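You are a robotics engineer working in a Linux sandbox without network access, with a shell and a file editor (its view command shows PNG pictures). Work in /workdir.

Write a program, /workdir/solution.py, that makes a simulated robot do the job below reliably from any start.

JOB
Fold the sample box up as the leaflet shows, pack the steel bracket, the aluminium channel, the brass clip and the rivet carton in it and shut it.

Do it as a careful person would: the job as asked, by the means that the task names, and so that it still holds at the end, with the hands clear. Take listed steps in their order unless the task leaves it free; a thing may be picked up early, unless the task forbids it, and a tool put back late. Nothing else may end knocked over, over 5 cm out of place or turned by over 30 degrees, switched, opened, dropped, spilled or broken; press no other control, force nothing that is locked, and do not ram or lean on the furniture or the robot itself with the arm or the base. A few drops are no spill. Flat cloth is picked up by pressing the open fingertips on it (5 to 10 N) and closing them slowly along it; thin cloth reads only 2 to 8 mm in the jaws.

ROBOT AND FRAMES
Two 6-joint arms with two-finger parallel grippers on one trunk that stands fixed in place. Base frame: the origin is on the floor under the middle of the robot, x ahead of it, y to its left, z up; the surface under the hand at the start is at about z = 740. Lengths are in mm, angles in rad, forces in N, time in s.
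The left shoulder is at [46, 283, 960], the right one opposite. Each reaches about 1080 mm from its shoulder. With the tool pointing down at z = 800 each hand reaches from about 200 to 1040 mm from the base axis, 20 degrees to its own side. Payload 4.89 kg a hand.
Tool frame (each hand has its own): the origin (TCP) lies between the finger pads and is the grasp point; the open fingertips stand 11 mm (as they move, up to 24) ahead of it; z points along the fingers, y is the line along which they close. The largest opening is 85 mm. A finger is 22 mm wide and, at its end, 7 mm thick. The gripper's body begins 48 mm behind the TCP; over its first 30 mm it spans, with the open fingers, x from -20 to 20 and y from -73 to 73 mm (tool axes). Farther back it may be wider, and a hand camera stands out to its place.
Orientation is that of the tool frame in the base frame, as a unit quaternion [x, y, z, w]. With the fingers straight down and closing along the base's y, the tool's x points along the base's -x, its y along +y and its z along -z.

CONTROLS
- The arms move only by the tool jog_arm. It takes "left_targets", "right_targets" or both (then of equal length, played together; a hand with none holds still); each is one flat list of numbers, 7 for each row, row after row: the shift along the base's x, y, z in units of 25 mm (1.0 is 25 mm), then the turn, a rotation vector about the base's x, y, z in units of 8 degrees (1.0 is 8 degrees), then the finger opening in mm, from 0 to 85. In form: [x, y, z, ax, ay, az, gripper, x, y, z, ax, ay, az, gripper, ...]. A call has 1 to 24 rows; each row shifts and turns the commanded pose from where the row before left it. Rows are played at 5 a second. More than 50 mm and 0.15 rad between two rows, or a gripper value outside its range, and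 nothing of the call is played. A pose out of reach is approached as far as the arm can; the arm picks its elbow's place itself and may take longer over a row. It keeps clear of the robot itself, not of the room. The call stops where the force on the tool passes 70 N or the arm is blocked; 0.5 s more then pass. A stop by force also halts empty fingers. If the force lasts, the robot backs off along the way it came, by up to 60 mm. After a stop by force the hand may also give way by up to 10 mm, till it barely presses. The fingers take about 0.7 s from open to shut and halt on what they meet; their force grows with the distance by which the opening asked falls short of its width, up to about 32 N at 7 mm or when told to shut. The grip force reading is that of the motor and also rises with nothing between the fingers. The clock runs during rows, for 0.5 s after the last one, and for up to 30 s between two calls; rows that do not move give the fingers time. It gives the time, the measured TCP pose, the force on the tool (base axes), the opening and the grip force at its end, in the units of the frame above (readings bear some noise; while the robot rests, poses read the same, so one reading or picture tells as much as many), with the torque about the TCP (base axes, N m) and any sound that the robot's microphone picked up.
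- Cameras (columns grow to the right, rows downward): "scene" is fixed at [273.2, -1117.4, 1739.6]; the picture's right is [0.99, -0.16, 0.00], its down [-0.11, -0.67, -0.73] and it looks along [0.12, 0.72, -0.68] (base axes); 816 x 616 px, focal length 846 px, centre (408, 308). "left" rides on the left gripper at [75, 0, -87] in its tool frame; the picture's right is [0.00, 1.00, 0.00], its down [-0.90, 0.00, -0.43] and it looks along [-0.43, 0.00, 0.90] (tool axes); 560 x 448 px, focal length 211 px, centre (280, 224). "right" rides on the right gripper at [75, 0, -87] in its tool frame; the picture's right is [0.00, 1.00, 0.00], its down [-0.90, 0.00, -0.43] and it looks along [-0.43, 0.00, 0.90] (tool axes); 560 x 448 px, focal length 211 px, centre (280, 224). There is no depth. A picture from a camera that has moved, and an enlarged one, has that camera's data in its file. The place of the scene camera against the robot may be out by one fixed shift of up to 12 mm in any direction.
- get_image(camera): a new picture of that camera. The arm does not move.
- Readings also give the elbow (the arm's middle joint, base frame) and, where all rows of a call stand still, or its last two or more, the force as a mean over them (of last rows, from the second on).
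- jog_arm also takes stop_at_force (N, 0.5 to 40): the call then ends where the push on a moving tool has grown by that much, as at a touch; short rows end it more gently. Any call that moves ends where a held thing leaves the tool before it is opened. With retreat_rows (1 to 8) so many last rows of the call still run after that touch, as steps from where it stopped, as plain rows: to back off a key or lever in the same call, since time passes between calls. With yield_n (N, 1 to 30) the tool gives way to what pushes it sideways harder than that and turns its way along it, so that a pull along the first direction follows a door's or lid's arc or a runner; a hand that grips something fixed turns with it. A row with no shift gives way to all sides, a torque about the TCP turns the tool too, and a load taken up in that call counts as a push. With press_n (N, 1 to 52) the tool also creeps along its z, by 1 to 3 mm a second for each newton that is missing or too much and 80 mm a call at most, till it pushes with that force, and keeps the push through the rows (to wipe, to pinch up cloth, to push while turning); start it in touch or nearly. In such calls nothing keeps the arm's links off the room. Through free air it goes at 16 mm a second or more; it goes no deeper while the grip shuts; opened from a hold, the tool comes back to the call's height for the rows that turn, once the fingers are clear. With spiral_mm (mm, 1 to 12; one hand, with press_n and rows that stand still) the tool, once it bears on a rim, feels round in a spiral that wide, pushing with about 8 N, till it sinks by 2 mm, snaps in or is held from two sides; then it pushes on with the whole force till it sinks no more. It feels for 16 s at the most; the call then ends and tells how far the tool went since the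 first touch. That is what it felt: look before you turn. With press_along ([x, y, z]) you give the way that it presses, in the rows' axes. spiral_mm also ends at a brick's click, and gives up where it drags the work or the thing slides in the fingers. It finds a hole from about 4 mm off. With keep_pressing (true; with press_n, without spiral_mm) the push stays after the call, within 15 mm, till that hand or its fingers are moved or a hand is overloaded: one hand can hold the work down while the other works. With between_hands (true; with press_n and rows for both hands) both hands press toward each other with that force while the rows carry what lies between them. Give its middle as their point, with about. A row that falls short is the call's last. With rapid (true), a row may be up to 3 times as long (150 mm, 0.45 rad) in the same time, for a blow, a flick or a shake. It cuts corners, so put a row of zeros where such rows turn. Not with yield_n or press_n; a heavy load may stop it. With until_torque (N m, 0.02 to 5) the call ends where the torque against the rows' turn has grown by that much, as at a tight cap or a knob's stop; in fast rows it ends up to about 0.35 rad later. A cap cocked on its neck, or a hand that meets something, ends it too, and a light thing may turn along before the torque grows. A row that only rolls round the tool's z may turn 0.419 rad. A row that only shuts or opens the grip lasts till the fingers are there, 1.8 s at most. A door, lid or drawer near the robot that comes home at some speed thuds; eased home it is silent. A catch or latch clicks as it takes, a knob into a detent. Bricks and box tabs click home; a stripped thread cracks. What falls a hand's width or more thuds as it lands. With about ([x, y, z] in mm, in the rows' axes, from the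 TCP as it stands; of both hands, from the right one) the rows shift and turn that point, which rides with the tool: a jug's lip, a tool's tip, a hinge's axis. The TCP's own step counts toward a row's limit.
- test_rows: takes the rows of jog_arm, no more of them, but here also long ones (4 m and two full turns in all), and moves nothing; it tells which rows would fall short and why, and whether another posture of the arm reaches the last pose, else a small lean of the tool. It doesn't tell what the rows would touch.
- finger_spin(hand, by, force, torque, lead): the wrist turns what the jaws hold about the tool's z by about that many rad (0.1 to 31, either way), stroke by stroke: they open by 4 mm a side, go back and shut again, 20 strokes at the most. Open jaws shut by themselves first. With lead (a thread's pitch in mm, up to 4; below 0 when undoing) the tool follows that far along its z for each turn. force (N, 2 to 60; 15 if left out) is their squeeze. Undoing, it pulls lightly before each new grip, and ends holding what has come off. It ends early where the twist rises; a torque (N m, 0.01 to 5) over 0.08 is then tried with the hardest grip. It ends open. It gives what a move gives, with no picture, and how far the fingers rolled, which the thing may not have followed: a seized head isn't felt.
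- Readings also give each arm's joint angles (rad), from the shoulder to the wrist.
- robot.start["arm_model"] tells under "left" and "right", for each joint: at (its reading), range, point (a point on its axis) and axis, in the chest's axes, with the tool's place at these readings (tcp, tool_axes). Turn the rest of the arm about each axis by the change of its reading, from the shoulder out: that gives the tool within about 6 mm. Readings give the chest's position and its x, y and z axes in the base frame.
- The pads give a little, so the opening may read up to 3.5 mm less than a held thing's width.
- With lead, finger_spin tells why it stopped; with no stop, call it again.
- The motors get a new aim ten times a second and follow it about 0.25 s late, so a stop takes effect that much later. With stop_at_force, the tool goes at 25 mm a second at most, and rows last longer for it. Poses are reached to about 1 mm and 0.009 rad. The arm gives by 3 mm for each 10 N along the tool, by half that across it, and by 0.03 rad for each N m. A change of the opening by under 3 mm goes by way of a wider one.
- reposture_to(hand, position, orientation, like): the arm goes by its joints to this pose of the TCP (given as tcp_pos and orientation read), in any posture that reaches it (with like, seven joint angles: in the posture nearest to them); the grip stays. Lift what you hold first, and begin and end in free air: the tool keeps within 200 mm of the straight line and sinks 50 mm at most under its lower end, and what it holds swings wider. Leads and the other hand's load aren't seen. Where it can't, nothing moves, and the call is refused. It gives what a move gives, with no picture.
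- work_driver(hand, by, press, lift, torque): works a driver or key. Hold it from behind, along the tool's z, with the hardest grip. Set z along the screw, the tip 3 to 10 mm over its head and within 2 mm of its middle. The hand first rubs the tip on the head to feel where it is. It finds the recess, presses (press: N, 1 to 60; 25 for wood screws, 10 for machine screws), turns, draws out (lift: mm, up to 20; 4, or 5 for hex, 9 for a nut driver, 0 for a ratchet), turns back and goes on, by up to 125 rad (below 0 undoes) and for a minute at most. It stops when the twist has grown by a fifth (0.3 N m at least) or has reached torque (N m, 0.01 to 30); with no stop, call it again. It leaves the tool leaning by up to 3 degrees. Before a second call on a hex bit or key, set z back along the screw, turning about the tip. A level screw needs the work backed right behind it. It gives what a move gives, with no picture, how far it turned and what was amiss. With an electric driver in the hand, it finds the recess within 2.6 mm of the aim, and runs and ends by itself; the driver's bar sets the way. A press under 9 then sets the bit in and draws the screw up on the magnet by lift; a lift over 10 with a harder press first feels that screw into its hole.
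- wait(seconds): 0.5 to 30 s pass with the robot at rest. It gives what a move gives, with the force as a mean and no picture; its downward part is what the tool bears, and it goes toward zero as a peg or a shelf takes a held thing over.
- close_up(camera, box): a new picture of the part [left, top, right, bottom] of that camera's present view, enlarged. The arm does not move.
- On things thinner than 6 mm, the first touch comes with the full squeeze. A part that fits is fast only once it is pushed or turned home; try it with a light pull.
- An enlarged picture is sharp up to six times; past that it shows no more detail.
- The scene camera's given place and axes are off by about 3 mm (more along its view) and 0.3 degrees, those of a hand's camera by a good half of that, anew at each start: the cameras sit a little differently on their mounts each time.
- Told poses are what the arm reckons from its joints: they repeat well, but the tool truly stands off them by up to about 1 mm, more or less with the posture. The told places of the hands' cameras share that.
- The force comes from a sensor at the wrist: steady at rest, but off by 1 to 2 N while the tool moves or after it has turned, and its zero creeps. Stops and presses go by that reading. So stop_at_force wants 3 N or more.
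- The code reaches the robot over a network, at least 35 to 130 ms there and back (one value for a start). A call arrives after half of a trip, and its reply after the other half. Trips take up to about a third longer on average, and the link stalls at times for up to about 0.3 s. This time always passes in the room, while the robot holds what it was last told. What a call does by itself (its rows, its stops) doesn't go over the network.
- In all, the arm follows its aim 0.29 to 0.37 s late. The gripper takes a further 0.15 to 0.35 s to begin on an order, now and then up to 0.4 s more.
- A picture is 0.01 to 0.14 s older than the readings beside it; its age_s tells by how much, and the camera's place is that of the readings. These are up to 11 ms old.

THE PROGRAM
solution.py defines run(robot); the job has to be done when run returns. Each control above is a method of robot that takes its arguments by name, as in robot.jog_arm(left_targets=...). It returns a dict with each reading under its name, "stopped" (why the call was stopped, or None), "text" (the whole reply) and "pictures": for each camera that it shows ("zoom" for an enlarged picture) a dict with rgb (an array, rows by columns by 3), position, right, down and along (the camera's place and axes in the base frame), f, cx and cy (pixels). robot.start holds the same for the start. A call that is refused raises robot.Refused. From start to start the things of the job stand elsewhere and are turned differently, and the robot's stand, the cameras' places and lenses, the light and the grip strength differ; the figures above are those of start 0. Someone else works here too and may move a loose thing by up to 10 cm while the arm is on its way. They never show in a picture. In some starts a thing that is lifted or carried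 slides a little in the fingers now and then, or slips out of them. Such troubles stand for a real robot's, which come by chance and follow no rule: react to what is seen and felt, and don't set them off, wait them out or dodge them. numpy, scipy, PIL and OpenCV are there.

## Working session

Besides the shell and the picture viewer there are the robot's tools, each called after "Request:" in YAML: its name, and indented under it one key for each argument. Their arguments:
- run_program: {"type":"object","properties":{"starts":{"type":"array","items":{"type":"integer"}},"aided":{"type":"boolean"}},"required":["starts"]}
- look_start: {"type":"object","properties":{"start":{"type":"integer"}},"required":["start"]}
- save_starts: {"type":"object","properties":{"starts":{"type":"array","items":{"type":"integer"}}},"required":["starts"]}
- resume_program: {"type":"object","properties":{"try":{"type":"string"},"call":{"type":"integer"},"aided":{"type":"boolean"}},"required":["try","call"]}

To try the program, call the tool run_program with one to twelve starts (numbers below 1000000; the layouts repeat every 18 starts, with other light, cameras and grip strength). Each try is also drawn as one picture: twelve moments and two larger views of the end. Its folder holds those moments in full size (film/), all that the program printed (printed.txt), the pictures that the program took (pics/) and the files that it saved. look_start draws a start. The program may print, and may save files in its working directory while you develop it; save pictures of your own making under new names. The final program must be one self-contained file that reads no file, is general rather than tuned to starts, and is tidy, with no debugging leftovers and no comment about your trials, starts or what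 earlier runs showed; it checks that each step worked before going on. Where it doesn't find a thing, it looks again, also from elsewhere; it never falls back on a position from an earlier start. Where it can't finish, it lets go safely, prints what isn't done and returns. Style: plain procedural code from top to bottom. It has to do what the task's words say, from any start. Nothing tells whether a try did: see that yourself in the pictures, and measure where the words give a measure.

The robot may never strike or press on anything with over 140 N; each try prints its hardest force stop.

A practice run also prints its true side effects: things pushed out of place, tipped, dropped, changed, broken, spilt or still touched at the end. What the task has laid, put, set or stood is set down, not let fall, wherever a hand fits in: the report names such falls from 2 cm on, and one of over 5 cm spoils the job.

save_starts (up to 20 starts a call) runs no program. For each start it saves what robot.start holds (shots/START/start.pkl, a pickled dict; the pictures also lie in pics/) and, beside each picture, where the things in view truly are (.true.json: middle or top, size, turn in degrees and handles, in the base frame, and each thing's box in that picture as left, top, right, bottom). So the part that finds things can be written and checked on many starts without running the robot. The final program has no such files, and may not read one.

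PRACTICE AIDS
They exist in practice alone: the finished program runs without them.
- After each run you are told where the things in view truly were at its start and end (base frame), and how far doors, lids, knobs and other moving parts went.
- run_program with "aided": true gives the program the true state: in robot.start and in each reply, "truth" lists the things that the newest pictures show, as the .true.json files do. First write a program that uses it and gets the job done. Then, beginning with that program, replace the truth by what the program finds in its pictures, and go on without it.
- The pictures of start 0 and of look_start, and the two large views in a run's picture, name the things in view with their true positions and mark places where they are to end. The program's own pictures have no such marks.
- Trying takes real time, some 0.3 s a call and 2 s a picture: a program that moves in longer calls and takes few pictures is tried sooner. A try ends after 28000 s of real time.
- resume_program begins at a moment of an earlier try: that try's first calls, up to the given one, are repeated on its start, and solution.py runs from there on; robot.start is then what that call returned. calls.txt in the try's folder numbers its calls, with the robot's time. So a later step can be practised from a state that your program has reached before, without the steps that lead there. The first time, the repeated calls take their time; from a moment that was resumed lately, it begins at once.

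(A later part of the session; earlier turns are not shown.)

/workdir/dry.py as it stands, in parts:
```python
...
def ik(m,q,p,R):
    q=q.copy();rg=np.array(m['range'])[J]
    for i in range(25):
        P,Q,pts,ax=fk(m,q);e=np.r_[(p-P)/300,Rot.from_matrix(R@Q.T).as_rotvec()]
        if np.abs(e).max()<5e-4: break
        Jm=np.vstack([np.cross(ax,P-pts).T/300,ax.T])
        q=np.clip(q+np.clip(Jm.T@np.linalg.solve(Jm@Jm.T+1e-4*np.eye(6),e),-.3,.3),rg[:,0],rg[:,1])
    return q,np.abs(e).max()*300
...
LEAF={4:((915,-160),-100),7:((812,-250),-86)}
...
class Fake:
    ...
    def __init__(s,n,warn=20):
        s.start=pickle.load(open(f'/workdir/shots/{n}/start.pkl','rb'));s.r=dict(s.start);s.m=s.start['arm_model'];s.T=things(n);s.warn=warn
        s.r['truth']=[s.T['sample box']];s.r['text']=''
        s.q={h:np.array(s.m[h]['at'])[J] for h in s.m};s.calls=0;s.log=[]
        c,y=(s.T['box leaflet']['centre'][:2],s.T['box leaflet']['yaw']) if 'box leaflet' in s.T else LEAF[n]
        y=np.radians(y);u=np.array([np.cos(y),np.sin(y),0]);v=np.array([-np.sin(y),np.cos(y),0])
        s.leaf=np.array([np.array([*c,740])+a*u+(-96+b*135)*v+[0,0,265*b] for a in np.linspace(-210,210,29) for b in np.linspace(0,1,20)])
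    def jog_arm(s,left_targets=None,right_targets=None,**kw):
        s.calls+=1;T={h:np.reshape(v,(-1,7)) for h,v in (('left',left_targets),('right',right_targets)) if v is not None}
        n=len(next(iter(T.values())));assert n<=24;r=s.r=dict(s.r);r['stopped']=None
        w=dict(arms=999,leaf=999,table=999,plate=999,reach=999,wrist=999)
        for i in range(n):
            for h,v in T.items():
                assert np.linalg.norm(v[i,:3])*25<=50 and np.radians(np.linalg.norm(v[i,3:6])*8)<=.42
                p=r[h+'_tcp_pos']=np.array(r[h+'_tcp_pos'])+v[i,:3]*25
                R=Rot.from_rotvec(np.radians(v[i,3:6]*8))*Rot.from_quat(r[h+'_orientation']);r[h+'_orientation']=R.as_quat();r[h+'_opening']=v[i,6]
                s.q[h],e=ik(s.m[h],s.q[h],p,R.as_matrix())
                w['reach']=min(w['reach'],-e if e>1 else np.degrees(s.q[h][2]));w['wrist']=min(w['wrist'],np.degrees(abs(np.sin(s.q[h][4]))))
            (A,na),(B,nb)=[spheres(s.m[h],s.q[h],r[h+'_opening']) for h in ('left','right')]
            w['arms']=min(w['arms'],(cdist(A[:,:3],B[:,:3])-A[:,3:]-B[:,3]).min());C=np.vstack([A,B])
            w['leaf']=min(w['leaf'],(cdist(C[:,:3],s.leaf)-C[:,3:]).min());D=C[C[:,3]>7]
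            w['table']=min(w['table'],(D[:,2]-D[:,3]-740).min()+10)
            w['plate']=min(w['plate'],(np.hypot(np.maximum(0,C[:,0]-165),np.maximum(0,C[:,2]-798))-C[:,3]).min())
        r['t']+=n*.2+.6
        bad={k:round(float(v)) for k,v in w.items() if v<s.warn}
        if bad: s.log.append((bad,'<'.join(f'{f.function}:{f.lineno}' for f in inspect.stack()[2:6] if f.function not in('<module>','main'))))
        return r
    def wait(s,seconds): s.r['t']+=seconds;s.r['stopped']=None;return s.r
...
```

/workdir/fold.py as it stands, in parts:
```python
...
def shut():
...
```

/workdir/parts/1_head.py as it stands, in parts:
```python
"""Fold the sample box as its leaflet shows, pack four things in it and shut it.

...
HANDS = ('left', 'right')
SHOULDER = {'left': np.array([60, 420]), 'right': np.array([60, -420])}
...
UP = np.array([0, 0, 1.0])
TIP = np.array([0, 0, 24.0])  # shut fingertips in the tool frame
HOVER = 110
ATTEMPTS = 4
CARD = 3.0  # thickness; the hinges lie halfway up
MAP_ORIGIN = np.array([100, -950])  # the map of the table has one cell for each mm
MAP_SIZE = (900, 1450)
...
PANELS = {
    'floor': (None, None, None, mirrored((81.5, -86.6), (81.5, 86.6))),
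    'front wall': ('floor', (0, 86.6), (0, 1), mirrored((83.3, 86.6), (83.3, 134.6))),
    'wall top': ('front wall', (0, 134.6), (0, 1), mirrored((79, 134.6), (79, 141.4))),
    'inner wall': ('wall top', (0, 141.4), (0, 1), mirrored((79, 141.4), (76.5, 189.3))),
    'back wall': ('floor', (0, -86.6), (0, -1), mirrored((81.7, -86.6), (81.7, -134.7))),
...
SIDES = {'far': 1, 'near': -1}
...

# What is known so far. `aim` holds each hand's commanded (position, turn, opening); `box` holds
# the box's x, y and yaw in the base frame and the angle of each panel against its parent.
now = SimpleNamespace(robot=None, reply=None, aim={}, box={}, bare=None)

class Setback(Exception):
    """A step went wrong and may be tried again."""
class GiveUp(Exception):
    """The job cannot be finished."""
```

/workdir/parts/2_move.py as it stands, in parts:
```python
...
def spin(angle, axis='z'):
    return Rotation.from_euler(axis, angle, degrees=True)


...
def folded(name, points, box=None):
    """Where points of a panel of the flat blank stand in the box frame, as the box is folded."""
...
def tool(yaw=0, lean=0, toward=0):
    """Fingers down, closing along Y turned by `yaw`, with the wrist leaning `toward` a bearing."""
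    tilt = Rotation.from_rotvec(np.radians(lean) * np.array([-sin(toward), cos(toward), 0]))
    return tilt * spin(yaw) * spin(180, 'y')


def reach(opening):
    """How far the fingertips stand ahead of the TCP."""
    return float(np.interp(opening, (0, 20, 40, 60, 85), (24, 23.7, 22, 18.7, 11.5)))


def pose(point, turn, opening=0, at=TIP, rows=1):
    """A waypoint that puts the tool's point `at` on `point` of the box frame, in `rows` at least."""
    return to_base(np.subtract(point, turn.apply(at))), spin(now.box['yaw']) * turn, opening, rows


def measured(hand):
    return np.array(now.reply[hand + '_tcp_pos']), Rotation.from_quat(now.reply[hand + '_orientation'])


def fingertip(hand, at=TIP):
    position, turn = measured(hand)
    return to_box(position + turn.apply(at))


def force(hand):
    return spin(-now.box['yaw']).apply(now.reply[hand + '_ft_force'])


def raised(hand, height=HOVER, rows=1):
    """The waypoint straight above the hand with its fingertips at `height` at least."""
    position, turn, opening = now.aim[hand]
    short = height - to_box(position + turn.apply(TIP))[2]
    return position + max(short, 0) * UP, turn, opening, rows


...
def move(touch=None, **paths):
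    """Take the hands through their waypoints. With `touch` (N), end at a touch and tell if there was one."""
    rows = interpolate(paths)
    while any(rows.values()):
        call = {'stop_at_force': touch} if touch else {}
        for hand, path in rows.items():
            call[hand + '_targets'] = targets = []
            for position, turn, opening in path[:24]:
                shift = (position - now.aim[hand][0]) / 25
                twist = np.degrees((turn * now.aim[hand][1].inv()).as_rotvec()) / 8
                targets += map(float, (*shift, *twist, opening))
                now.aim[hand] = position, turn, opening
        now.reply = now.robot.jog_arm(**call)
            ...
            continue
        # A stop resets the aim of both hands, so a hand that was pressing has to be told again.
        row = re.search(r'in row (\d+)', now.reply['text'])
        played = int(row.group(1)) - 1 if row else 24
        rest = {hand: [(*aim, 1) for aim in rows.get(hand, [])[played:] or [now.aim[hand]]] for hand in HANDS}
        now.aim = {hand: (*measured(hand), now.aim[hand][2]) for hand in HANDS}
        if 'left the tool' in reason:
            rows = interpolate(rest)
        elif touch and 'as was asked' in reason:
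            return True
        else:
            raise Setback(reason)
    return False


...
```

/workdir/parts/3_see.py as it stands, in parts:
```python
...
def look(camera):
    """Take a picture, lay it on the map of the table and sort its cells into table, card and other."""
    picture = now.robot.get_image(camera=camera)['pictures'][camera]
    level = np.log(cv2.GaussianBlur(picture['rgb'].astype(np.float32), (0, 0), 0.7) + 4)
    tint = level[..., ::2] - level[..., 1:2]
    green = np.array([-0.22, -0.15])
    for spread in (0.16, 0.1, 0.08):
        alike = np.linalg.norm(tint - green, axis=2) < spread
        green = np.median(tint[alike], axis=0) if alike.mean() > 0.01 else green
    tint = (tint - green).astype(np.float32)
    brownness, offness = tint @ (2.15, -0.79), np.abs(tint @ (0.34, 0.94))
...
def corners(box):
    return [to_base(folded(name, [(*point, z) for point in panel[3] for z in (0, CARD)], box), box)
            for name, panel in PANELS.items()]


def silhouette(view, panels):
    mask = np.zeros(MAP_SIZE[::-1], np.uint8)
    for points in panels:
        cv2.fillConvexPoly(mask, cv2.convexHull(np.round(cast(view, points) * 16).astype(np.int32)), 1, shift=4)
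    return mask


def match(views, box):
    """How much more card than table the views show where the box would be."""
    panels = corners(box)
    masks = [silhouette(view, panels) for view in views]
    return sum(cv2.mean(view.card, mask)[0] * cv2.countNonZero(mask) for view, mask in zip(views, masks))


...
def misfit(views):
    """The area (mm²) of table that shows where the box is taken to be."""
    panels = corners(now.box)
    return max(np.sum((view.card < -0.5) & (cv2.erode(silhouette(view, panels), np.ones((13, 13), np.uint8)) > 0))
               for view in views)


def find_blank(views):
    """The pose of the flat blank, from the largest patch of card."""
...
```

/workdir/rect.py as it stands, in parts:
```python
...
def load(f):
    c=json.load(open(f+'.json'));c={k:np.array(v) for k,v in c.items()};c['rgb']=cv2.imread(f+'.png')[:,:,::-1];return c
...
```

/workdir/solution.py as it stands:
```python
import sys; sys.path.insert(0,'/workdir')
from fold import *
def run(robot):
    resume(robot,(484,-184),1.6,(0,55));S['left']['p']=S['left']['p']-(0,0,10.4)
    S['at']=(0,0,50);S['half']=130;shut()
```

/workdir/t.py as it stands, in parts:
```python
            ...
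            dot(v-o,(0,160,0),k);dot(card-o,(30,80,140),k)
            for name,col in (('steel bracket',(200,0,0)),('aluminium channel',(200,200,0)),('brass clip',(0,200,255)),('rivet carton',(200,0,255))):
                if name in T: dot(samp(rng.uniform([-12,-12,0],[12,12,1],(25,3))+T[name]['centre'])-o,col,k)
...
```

View /workdir/pics/a.png

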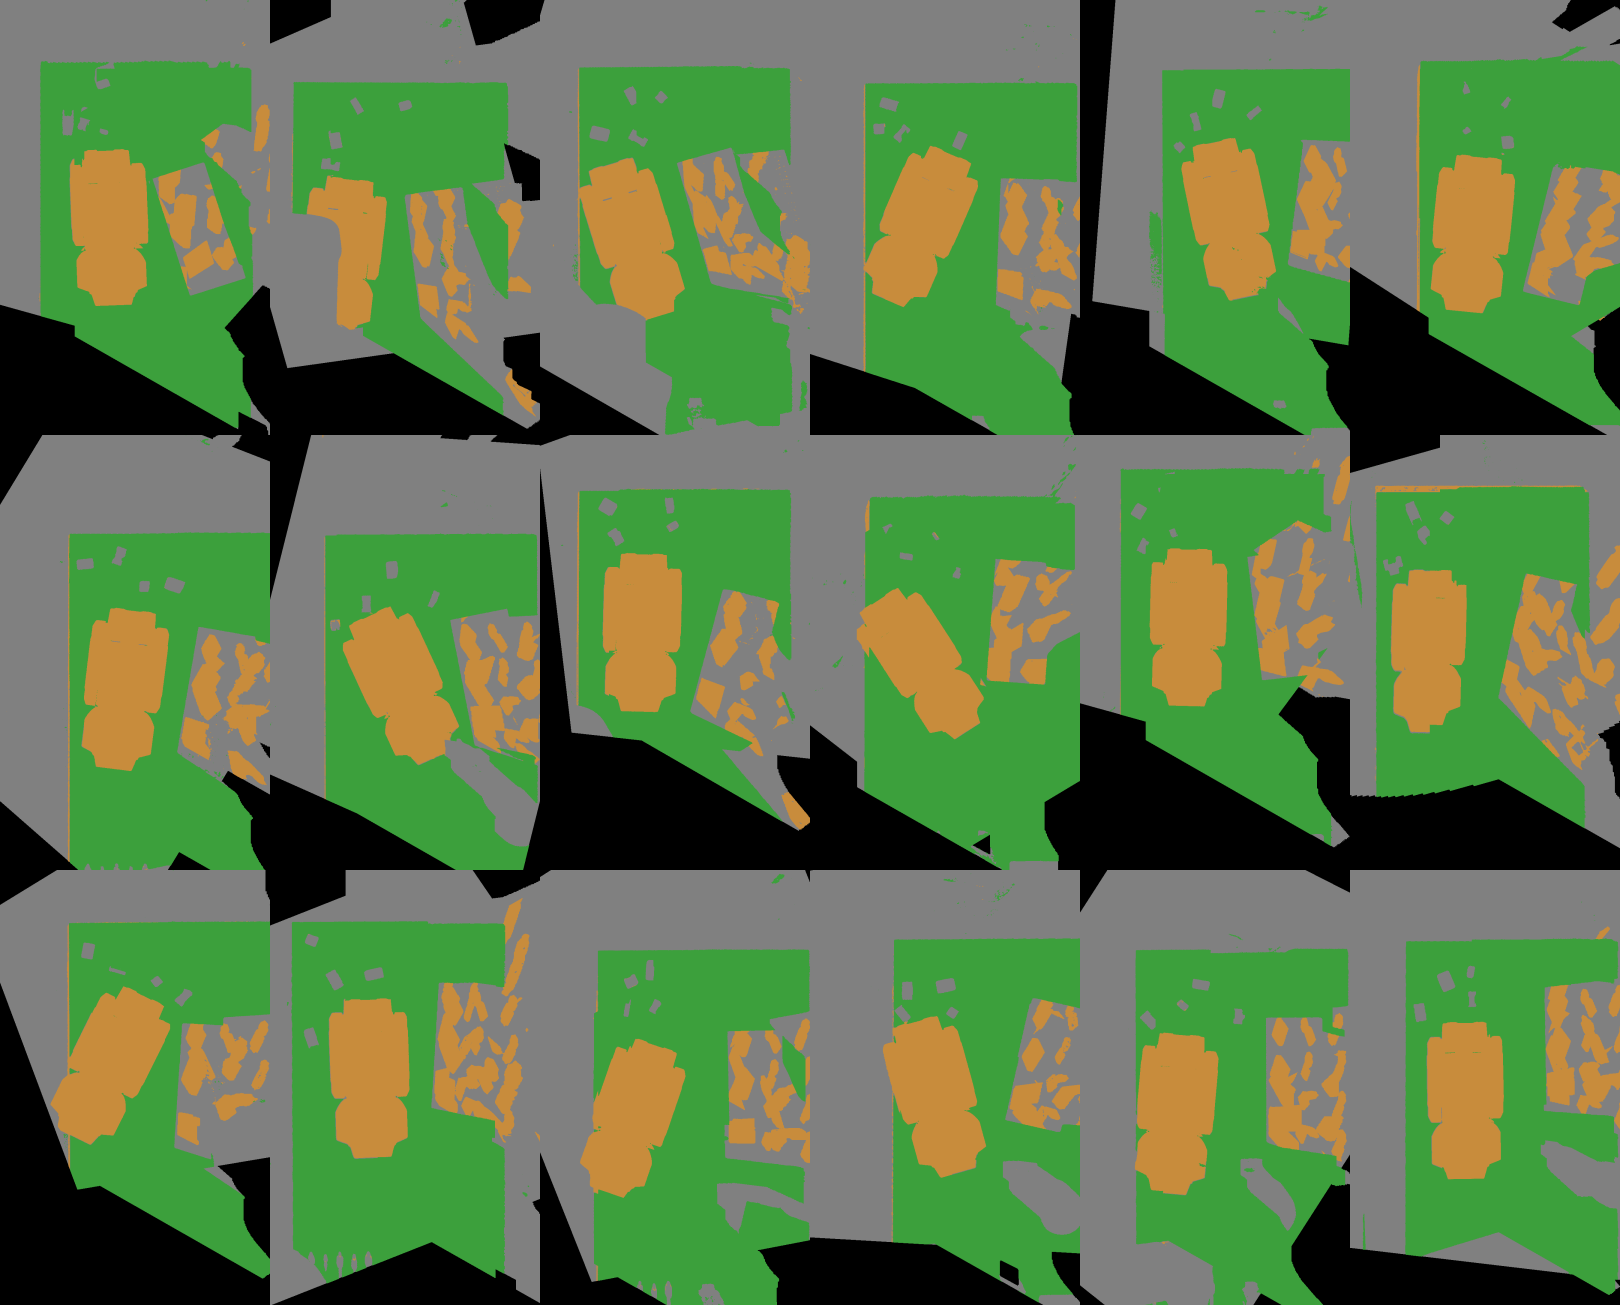

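```bash
cd /workdir && sed -i 's/box={}, bare=None)/box={}, views=[], bare=None, clicks=0)/' parts/1_head.py && cat > parts/4_place.py <<'E'
def stand_back(height=250):
    """Lift both hands clear and take them to where their cameras overlook the box."""
    paths = {}
    for hand, y in zip(HANDS, (120, -230)):
        lookout = pose((40, y, height), tool(), 85, at=(0, 0, 0), rows=2)
        paths[hand] = [raised(hand, rows=3), lookout, lookout]
    move(**paths)


def chart():
    """Note where the newest views show bare table or the box, and where anything else."""
    panels = corners(now.box)
    seen, taken = False, False
    for view in now.views:
        box = cv2.dilate(silhouette(view, panels), np.ones((13, 13), np.uint8)) > 0
        seen, taken = seen | view.seen, taken | (view.seen & (view.card > -0.5) & ~box)
    now.bare = np.where(seen, ~taken, now.bare)


def survey(*angles):
    """Measure the box's pose and the angles of the named panels; look again from higher up if need be."""
    for height in (250, 250, 380, 250):
        stand_back(height)
        now.views, before = [look(hand) for hand in HANDS], now.box
        now.box = fit(now.views, fit(now.views, before), angles)
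        still = np.hypot(now.box['x'] - before['x'], now.box['y'] - before['y']) < 30
        if still and match(now.views, now.box) > 40000:
            return chart()
    raise GiveUp('the box is not to be seen')


def find_box():
    """Rise above everything on the table and search it for the flat blank."""
    now.box = {**dict.fromkeys(PANELS, 0.0), 'x': 0, 'y': 0, 'yaw': 0}
    now.bare = np.zeros(MAP_SIZE[::-1], bool)
    move(**{hand: [raised(hand, 340)] for hand in HANDS})
    for x, y in ((400, -150), (500, -350), (500, 100)):
        now.box.update(x=x, y=y, yaw=0)
        stand_back(380)
        now.views = [look(hand) for hand in HANDS]
        now.box = find_blank(now.views)
        if match(now.views, now.box) > 90000 and abs(now.box['yaw']) < 75:
            return chart()
    raise GiveUp('no flat box lies on the table the way that the arms can fold it')


# ---------------------------------------------------------------- making room

def distance_inside(mask):
    """For each cell, how far it lies inside the mask; below zero outside."""
    inside, outside = (cv2.distanceTransform(np.uint8(part), cv2.DIST_L2, 5) for part in (mask, ~mask))
    return inside - outside


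def table_top():
    bare = cv2.morphologyEx(np.uint8(now.bare), cv2.MORPH_OPEN, np.ones((25, 25), np.uint8))
    outline = max(cv2.findContours(bare, cv2.RETR_EXTERNAL, cv2.CHAIN_APPROX_SIMPLE)[0], key=cv2.contourArea)
    return cv2.fillConvexPoly(np.zeros_like(bare), cv2.convexHull(outline), 1) > 0


def best_place(needs):
    """The nearby (x, y, yaw) of the box that suits the needs, or None where it suits them as it lies."""
    table = table_top()
    things = cv2.morphologyEx(np.uint8(table & ~now.bare), cv2.MORPH_OPEN, np.ones((13, 13), np.uint8))
    to_edge, to_things = distance_inside(table), distance_inside(things == 0)
    here = np.array([now.box['x'], now.box['y'], now.box['yaw']])
    grid = np.mgrid[-200:201:5, -200:201:5, -20:21:2].reshape(3, -1).T
    places = np.vstack([here, grid + (*here[:2], 0)])

    def spot(x, y, share=1):
        middle_x, middle_y, yaw = (here + share * (places - here)).T
        return np.column_stack([middle_x + x * cos(yaw) - y * sin(yaw), middle_y + x * sin(yaw) + y * cos(yaw)])

    def lack(distances, x, y, radius, share=1):
        column, row = np.clip(spot(x, y, share) - MAP_ORIGIN, 0, np.subtract(MAP_SIZE, 1)).astype(int).T
        return np.maximum(radius - distances[row, column], 0) ** 2

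    cost = 0.3 * np.linalg.norm(places[:, :2] - here[:2], axis=1) + (places[:, 2] / 6) ** 4
    cost += sum(lack(to_edge, *circle) for circle in needs['table'])
    cost += sum(lack(to_things, *circle) for circle in needs['room'])
    cost += sum(lack(to_things, x, y, 10, share) for x, y, _ in needs['room'] for share in (0.3, 0.6))
    for hand, point in zip(HANDS, needs['wrists']):
        cost += np.maximum(np.abs(np.linalg.norm(spot(*point) - SHOULDER[hand], axis=1) - 570) - 300, 0) ** 2 / 4
    return places[np.argmin(cost)] if cost[0] > cost.min() + 100 else None


def slide_box(place):
    """Press the open fingertips on the box's floor and draw it to another place."""
    def at(z, rows=1):
        return pose((0, 0, z), tool(), 60, at=(0, 0, reach(60)), rows=rows)

    move(left=[pose((40, 330, 250), tool(), 85)], right=[pose((40, -100, 230), tool(), 60), at(230), at(HOVER, 3)])
    confirm_box()
    move(right=[at(14)])
    move(right=[at(-4, 6)], touch=3)
    pressed = fingertip('right', (0, 0, reach(60)))[2] - 3
    move(right=[at(pressed, 2)])
    start = np.array([now.box['x'], now.box['y'], now.box['yaw']])
    path = []
    for share in np.linspace(0, 1, 16)[1:]:
        now.box.update(zip(('x', 'y', 'yaw'), start + share * (place - start)))
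        path.append(at(pressed))
    move(right=path + [at(pressed, 2), at(20, 2), at(230)])


def make_room(needs):
    for _ in range(3):
        place = best_place(needs)
        if place is None:
            return
        slide_box(place)
        survey()


E
cat > parts/5_fold.py <<'E'
# ---------------------------------------------------------------- folding

def confirm_box():
    if misfit([look(hand) for hand in HANDS]) > 1000:
        raise Setback('the box has been moved')


def other(hand):
    return HANDS[1 - HANDS.index(hand)]


def edge_grip(hand, name):
    """The turn of the tool, and its point, with which the side of the shut fingers meets a panel's edge."""
    out = PANELS[name][2]
    turn = tool(0 if out[0] else 90 if hand == 'left' else -90)
    return turn, TIP + turn.inv().apply((-10 * out[0], -10 * out[1], 0))


def beside(hand, name, distance, z, rows=1):
    """The waypoint with the side of the shut fingertips so far out from a panel's hinge."""
    _, hinge, out, _ = PANELS[name]
    turn, contact = edge_grip(hand, name)
    return pose((*(hinge + distance * np.array(out)), z), turn, at=contact, rows=rows)


def pry(hand, name, width, hold, lean, press, push):
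    """Stand a panel up that lies on the table, and return how far the box gave way meanwhile.

    The other hand pins the parent panel at `hold`, aiming `press` mm into it. The fingers push
    on the panel's edge with `push` newtons, lift it by friction and then get under it.
    """
    parent, hinge, out, _ = PANELS[name]
    hinge, out = np.array([*hinge, 0]), np.array([*out, 0])
    holder, contact = other(hand), edge_grip(hand, name)[1]

    def at(distance, z, rows=1):
        return beside(hand, name, distance, z, rows)

    spot = folded(parent, (*hold, CARD))
    hover = HOVER + 1.5 * spot[2]
    move(**{hand: [at(width + 5, hover + 60), at(width + 5, hover)], holder: [pose((*spot[:2], hover + 60), lean), pose((*spot[:2], hover), lean)]})
    confirm_box()
    move(**{holder: [pose(spot + 10 * UP, lean), pose((*hold, 7), lean, rows=1 + int(spot[2] / 8))]})
    move(**{hand: [at(width + 6, 7, 4)]})
    if not move(**{hand: [at(width + 6, -4, 8)]}, touch=3):
        raise Setback('no table under the fingers')
    floor, idle = fingertip(hand)[2], force(hand)
    move(**{holder: [pose((*hold, CARD - press), lean, rows=4)], hand: [at(width + 6, floor + 2), at(width + 3, floor + 1)]})

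    # A push along the arm makes the hand rise or sink a little.
    outward = now.aim[hand][0][:2] - SHOULDER[hand]
    sag = -0.1 * spin(now.box['yaw']).apply(out)[:2] @ outward / np.linalg.norm(outward)
    distance, z = width - 6, floor + 0.6 + 9 * sag
    move(**{hand: [at(distance, z, 4)]})
    for _ in range(4):
        missing = push - (force(hand) - idle) @ out
        if missing < 2:
            break
        step = np.clip(missing / 1.4, 1, 5)
        distance, z = distance - step, z + floor + 0.6 - fingertip(hand, contact)[2] + 1.4 * step * sag
        move(**{hand: [at(distance, z, 2)]})
    edge = (fingertip(hand, contact) - hinge) @ out
    give = edge - width + 0.5
    move(**{hand: [at(edge + 0.3, floor + 0.6, 2), at(edge + 0.3, floor - 1.5, 2)]})
    move(**{hand: [at(distance, z, 2)] + [at(give + (distance - give) * cos(a), z + width * sin(a))
                                          for a in (4, 9, 14, 20, 27, 35)]})
    move(**{hand: [at(give + width - 2, z + width / 2), at(give + width + 5, 10), at(give + width + 4, 2.5)]})
    push_up(hand, name, width, give)
    return give


def push_up(hand, name, width, give):
    move(**{hand: [beside(hand, name, give + (width - 4) * cos(a), width * min(sin(a) - 0.2, 0.72))
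                   for a in (15, 22, 30, 38, 46, 55, 65, 78, 90)]})


def crease(name, give, radius, angle, seconds):
    """Bend a standing panel well past where it is to stay, and ease it back."""
    def at(a):
        return beside('right', name, give + radius * cos(a) + 1.5 * sin(a), 1.5 + radius * sin(a) - 1.5 * cos(a))

    move(right=[at(a) for a in np.linspace(100, angle, 7)])
    wait(seconds)
    move(right=[at(a) for a in np.linspace(angle - 15, 65, 5)])
    move(right=[raised('right', 180)])


def fold_side(side):
    sign, name = SIDES[side], side + ' side'
    give = pry('right', name, 48.5, (-50 * sign, 0), tool(0, 35, 90 + 15 * sign), press=11, push=15)
    crease(name, give, 36, 165, 8)
    now.box.update({name: 92, side + ' front ear': -38, side + ' back ear': -38})
    survey(name, side + ' front ear', side + ' back ear')
    return now.box[name] > 75


def fold_ear(side, end):
    """Sweep an ear round its hinge with one finger and pinch it against its side wall."""
    sign, name = SIDES[side], f'{side} {end} ear'
    if end == 'front':
        hand, way, spot, lean = 'left', 1, np.array([0, -50, CARD]), tool(0, 35, -90)
    else:
        hand, way, spot, lean = 'right', -1, np.array([0, 82, 51]), tool(0, 12, 90)
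    holder, turn = other(hand), tool(90 * way)

    def at(x, y, z, opening=45, rows=1):
        return pose((sign * (x + opening / 2), way * y, z), turn, opening, (0, 0, reach(opening)), rows)

    def pinch(opening, z, rows):
        return at(85 - opening, 60, z, opening, rows)

    move(**{hand: [at(130, 95, HOVER + 50), at(130, 95, HOVER)], holder: [pose((*spot[:2], HOVER), lean)]})
    confirm_box()
    move(**{holder: [pose(spot + 9 * UP, lean), pose(spot - 6 * UP, lean, rows=3)]})
    move(**{hand: [at(130, 95, 9, rows=4), at(112, 122, 9), at(88, 140, 9), at(64, 134, 10), at(51, 115, 14, rows=2),
                   at(52, 94, 19, rows=2), at(57, 80, 22), at(62, 62, 22)]})
    move(**{hand: [pinch(30, 22, 2), pinch(20, 22, 2), pinch(12, 22, 3)]})
    wait(1)
    move(**{hand: [pinch(22, 22, 3), pinch(30, 22, 2), pinch(30, HOVER, 2)]})
    now.box[name] = 95
    survey(side + ' side')
    return True


def fold_front():
    """Raise the front wall, roll it over the ears and press its tabs into the slots."""
    lean = tool(0, 35, -90)
    give = pry('left', 'front wall', 101.4, (0, -40), lean, press=7, push=8)

    def over(a, radius):
        return beside('left', 'front wall', give + radius * cos(a) + 1.5 * sin(a), 49.5 + radius * sin(a) - 1.5 * cos(a))

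    def astride(opening, z, outside, rows=1):
        return pose((0, outside - opening / 2, z), tool(), opening, (0, 0, reach(opening)), rows)

    move(left=[over(90, 40)] + [over(a, 38) for a in (105, 120, 135)] + [over(a, 34) for a in (150, 165, 175)])
    move(left=[pose((0, 66, 56), tool())], right=[raised('right', 20)])
    move(right=[pose((0, 0, 12), lean), pose((0, 0, -6), lean, rows=3)])
    move(left=[astride(36, 57, 92, 4), astride(36, 45, 90), astride(36, 8, 89, 6)])
    move(left=[astride(30, 8, 89, 2), astride(24, 9, 89, 2), astride(18, 11, 89, 2), astride(12, 14, 89, 2),
               astride(3, 18, 84.5, 2), astride(3, 26, 84.5, 4)])
    move(left=[astride(3, 15, 84.5, 2), astride(3, 6, 84.5, 6), astride(7, 6, 86.5, 4), astride(7, 2.5, 86.5, 4)])
    move(left=[astride(24, 10, 95, 4), astride(24, 62, 95), astride(0, 62, 81, 4)])
    move(left=[astride(0, 42, 81, 3), astride(0, 37, 81, 3)])
    move(left=[raised('left', rows=3)])
    now.box.update({'front wall': 90, 'wall top': 90, 'inner wall': 90, 'far side': 90, 'near side': 90})
    survey('front wall')
    return now.clicks >= 2 and now.box['front wall'] > 75


def raise_back():
    """Turn up the end of the flap for a handle, and by it swing the back wall up against the ears."""
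    pry('right', 'flap', 40, (0, -190), tool(0, 30, 90), press=13, push=17)
    return False


E
cat > parts/7_run.py <<'E'
# ---------------------------------------------------------------- the job

# What the hands need round the box: circles (X, Y, radius) of table to rest on and of room free of
# other things, and the places of the left and the right wrist that are hardest to reach.
FOR_WALLS = {
    'table': [(-140, 0, 25), (0, 200, 30)],
    'room': [(130, 0, 85), (125, 105, 72), (125, -100, 72), (-120, 110, 68), (-130, 0, 40), (0, 195, 36),
             (65, 178, 30), (-65, 178, 30), (110, -270, 25), (-110, -270, 25), (0, -330, 70)],
    'wrists': [(150, 95), (-145, 0)],
}
FOR_LID = {
    'table': [(-128, -228, 25), (0, -350, 30), (-80, 85, 20), (80, 85, 20)],
    'room': [(125, -100, 72), (-125, -100, 65), (115, -228, 87), (-115, -228, 40), (0, -330, 80),
             (55, 60, 90), (-55, 60, 90), (70, -20, 70), (-70, -20, 70)],
    'wrists': [(83, -67), (-133, -228)],
}

STEPS = [
    ('fold up the far side', FOR_WALLS, fold_side, 'far'),
    ('fold up the near side', FOR_WALLS, fold_side, 'near'),
    ('fold in the far front ear', FOR_WALLS, fold_ear, 'far', 'front'),
    ('fold in the near front ear', FOR_WALLS, fold_ear, 'near', 'front'),
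    ('fold and lock the front wall', FOR_WALLS, fold_front),
    ('fold in the far back ear', FOR_LID, fold_ear, 'far', 'back'),
    ('fold in the near back ear', FOR_LID, fold_ear, 'near', 'back'),
]


def carry_out(title, needs, action, *arguments):
    for _ in range(ATTEMPTS):
        try:
            make_room(needs)
            if action(*arguments):
                return
            print(f'Could not {title} yet.')
        except Setback as setback:
            print(f'Setback while trying to {title}: {setback}')
            survey()
    raise GiveUp(f'could not {title}')


def run(robot):
    now.robot, now.reply, now.clicks = robot, robot.start, 0
    now.aim = {hand: (*measured(hand), 85) for hand in HANDS}
    steps = list(STEPS)
    try:
        find_box()
        survey()
        while steps:
            carry_out(*steps[0])
            steps.pop(0)
        print('The box is folded, packed and shut.')
    except (GiveUp, Setback, robot.Refused) as reason:
        print(f'Stopped: {reason}. Not done:', ', '.join(step[0] for step in steps))
E
cat > mk.sh <<'E'
#!/bin/bash
cd /workdir; cat parts/[0-9]_*.py > main.py; python3 -m pyflakes main.py 2>/dev/null; python3 -c "import ast;ast.parse(open('main.py').read())"
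E
chmod +x mk.sh; ./mk.sh
cat > dry2.py <<'E'
"dry run of main.py with drawn pictures"
import sys,json,os,numpy as np,cv2,pickle
from dry import Fake,things,LEAF
from scipy.spatial.transform import Rotation as Rot
import main as M
def edges(n):
    class R:
        def get_image(s,camera): return pickle.load(open(f'shots/{n}/start.pkl','rb'))
    M.now.robot=R();g=np.any([M.look(c).card<-0.5 for c in ('left','right','scene')],0)
    g=cv2.morphologyEx(np.uint8(g),cv2.MORPH_OPEN,np.ones((45,45),np.uint8))
    return 100+np.argmax(g.sum(0)>60)+2,-950+np.nonzero(g.sum(1)>100)[0].max()-2
class F(Fake):
    def __init__(s,n):
        super().__init__(n,warn=int(os.environ.get('W',12)));s.x0,s.y1=edges(n);b=s.T['sample box']
        s.box0={**dict.fromkeys(M.PANELS,0),'x':b['centre'][0],'y':b['centre'][1],'yaw':b['yaw']%360-180};s.found=False
    def jog_arm(s,**k):
        touch=k.pop('stop_at_force',None);r=super().jog_arm(**k)
        if touch:
            r['stopped']='as was asked'
            for h in M.HANDS:
                if h+'_targets' in k: r[h+'_tcp_pos']=r[h+'_tcp_pos']+(0,0,4)
        return r
    def get_image(s,camera):
        R=Rot.from_quat(s.r[camera+'_orientation']);c=dict(position=s.r[camera+'_tcp_pos']+R.apply([75,0,-87]),right=R.apply([0,1,0]),down=R.apply([-.903,0,-.43]),along=R.apply([-.43,0,.903]),f=211.2,cx=280.,cy=224.)
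        im=np.full((448,560,3),120,np.uint8)
        def poly(P,col):
            P=np.array(P,float);P=np.vstack([a+(b-a)*np.linspace(0,1,40)[:,None] for a,b in zip(P,np.roll(P,1,0))]) if len(P)<20 else P
            d=P-c['position'];z=d@c['along'];d=d[z>15];z=z[z>15]
            if len(z)>2: cv2.fillConvexPoly(im,cv2.convexHull(np.int32(np.stack([280+211.2*(d@c['right'])/z,224+211.2*(d@c['down'])/z],1))),col)
        poly([(s.x0,s.y1,740),(s.x0+700,s.y1,740),(s.x0+700,-1200,740),(s.x0,-1200,740)],(100,126,108))
        poly(s.leaf,(220,220,220))
        for p in M.corners(M.now.box if s.found else s.box0): poly(p,(182,150,110))
        for k,col in (('steel bracket',(130,130,135)),('aluminium channel',(200,200,200)),('brass clip',(200,160,50)),('rivet carton',(200,60,50))):
            t=s.T[k];poly(Rot.from_euler('z',t['yaw'],degrees=True).apply([(a*t['size'][0]/2,b*t['size'][1]/2,z*9.5) for a in (1,-1) for b in (1,-1) for z in (1,-1)])+t['centre'],col)
        return {'pictures':{camera:{**c,'rgb':im}}}
fb,bp=M.find_box,M.best_place
def find_box(): fb();M.now.robot.found=True
def best_place(needs):
    p=bp(needs)
    if p is not None: print('   move',np.round([M.now.box[k] for k in ('x','y','yaw')]),'->',np.round(p),'walls' if needs is M.FOR_WALLS else 'lid')
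    return p
def carry_out(title,needs,action,*a):
    M.now.clicks=2;M.make_room(needs);action(*a)
M.find_box,M.best_place,M.carry_out=find_box,best_place,carry_out
M.confirm_box=lambda:None
ft=M.fit
M.fit=lambda v,b,a=():b if M.now.robot.found else ft(v,b,a)
for n in map(int,sys.argv[1:]):
    f=F(n);print(n,'edge',f.x0,f.y1);M.run(f)
    seen={}
    for bad,where in f.log:
        for k,v in bad.items():
            key=(k,'<'.join(w for w in where.split('<') if not w.startswith(('move','jog','carry','run'))))
            if k not in seen or v<seen[k][0]: seen[k]=(v,key[1])
    print('   ',seen)
E
(python3 dry2.py 0 1 2 3 4 5 6 7 8 > /tmp/a.txt 2>&1 &  python3 dry2.py 9 10 11 12 13 14 15 16 17 > /tmp/b.txt 2>&1; wait); cat /tmp/a.txt /tmp/b.txt | grep -v "^The box"
```

```text
0 edge 221 268
   move [ 460. -190.    2.] -> [ 400. -190.    0.] walls
   move [ 400. -190.    0.] -> [ 430. -190.    8.] lid
    {'arms': (-11, 'crease:489<fold_side:498'), 'leaf': (12, 'fold_ear:522')}
1 edge 169 223
   move [ 351. -284.   -6.] -> [ 336. -284.  -20.] walls
   move [ 336. -284.  -20.] -> [ 341. -284.  -18.] walls
   move [ 341. -284.  -18.] -> [ 341. -324.   14.] lid
    {'arms': (-11, 'crease:489<fold_side:498'), 'reach': (-84, 'fold_ear:522'), 'plate': (8, 'fold_ear:522')}
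2 edge 244 276
   move [ 388. -233.   17.] -> [ 448. -433.   16.] walls
   move [ 448. -433.   16.] -> [ 423. -268.    6.] lid
    {'leaf': (10, 'pry:452<fold_side:497'), 'arms': (-45, 'fold_ear:521'), 'reach': (-30, 'fold_ear:522')}
3 edge 279 224
   move [ 493. -188.  -23.] -> [ 493. -188.    4.] walls
    {'arms': (-11, 'crease:489<fold_side:498')}
4 edge 375 273
   move [ 586. -156.   12.] -> [ 576. -146.    2.] lid
    {'arms': (-11, 'crease:489<fold_side:498')}
5 edge 330 273
   move [ 511. -214.   -6.] -> [ 491. -169.   -2.] lid
    {'arms': (-11, 'crease:489<fold_side:498')}
6 edge 337 178
   move [ 519. -273.   -7.] -> [ 479. -228.    4.] lid
    {'arms': (-11, 'crease:489<fold_side:498')}
7 edge 286 176
   move [ 507. -268.   25.] -> [ 502. -298.    2.] walls
   move [ 502. -298.    2.] -> [ 477. -233.    6.] lid
    {'arms': (-11, 'crease:489<fold_side:498')}
8 edge 243 317
   move [442. -80.  -1.] -> [437. -60.  -4.] lid
    {'arms': (-10, 'crease:489<fold_side:498')}
9 edge 290 268
   move [ 430. -210.   33.] -> [ 455. -225.    0.] walls
   move [ 455. -225.    0.] -> [ 455. -210.   12.] lid
    {'arms': (-11, 'crease:489<fold_side:498')}
10 edge 242 371
   move [458. -70.  -1.] -> [443. -80.   4.] walls
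    {'arms': (-10, 'crease:489<fold_side:498')}
11 edge 175 327
   move [ 360. -126.   -1.] -> [415. -26.  -6.] lid
    {'arms': (-10, 'crease:489<fold_side:498'), 'plate': (-9, 'fold_ear:522')}
12 edge 329 327
   move [496. -86. -27.] -> [486. -76. -14.] walls
   move [486. -76. -14.] -> [ 496. -196.   -4.] lid
    {'arms': (-10, 'crease:489<fold_side:498')}
13 edge 182 326
    {'arms': (-10, 'crease:489<fold_side:498')}
14 edge 284 224
   move [ 424. -263.  -19.] -> [ 459. -263.   -6.] walls
   move [ 459. -263.   -6.] -> [ 449. -248.    4.] lid
    {'arms': (-11, 'crease:489<fold_side:498')}
15 edge 385 270
   move [ 503. -185.   16.] -> [ 543. -220.    4.] walls
   move [ 543. -220.    4.] -> [ 528. -190.    4.] lid
    {'arms': (-11, 'crease:489<fold_side:498')}
16 edge 275 221
   move [ 421. -242.   -5.] -> [ 441. -242.    0.] walls
    {'arms': (-11, 'crease:489<fold_side:498'), 'reach': (-5, 'fold_ear:522')}
17 edge 279 282
    {'arms': (-11, 'crease:489<fold_side:498')}
```

```bash
cd /workdir && python3 - <<'E'
from dry import *
import main as M
F=Fake(1);m=F.m['right'];print(np.round(m['range'],2)); print(np.round(m['at'],2))
for az in (60,0,-45):
  for lean in (0,10,20):
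    q=F.q['right'];out=None
    for r in range(500,80,-5):
        R=M.tool(0,lean,az);p=np.array([60+r*M.cos(az),-420+r*M.sin(az),742])-R.apply(M.TIP)
        for i in range(3): q,e=ik(m,q,p,R.as_matrix())
        if e>1: break
    print(az,lean,r,np.round(q,2))
E
sed -n '452p;489p;521,522p' main.py
```

```text
[[-2.97  2.97]
 [-1.66  1.95]
 [ 0.    0.  ]
 [ 0.03  2.86]
 [-1.15  4.76]
 [-2.97  2.97]
 [-3.05  3.05]]
[-0.25  0.09  0.    1.89  1.99  1.57 -0.25]
60 0 245 [ 0.47 -0.01  2.86  2.86  1.57  0.47]
60 10 195 [ 0.46 -0.1   2.86  2.62  1.67  0.47]
60 20 145 [ 0.44 -0.13  2.86  2.45  1.77  0.47]
0 0 245 [-0.58 -0.01  2.86  2.86  1.57 -0.58]
0 10 195 [-0.59 -0.1   2.86  2.62  1.67 -0.58]
0 20 145 [-0.6  -0.13  2.86  2.45  1.77 -0.57]
-45 0 245 [-1.36 -0.01  2.86  2.86  1.57 -1.36]
-45 10 195 [-1.37 -0.1   2.86  2.62  1.67 -1.37]
-45 20 145 [-1.39 -0.13  2.86  2.45  1.77 -1.36]
    if not move(**{hand: [at(width + 6, -4, 8)]}, touch=3):
    move(right=[at(a) for a in np.linspace(100, angle, 7)])
    move(**{holder: [pose(spot + 9 * UP, lean), pose(spot - 6 * UP, lean, rows=3)]})
    move(**{hand: [at(130, 95, 9, rows=4), at(112, 122, 9), at(88, 140, 9), at(64, 134, 10), at(51, 115, 14, rows=2),
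```

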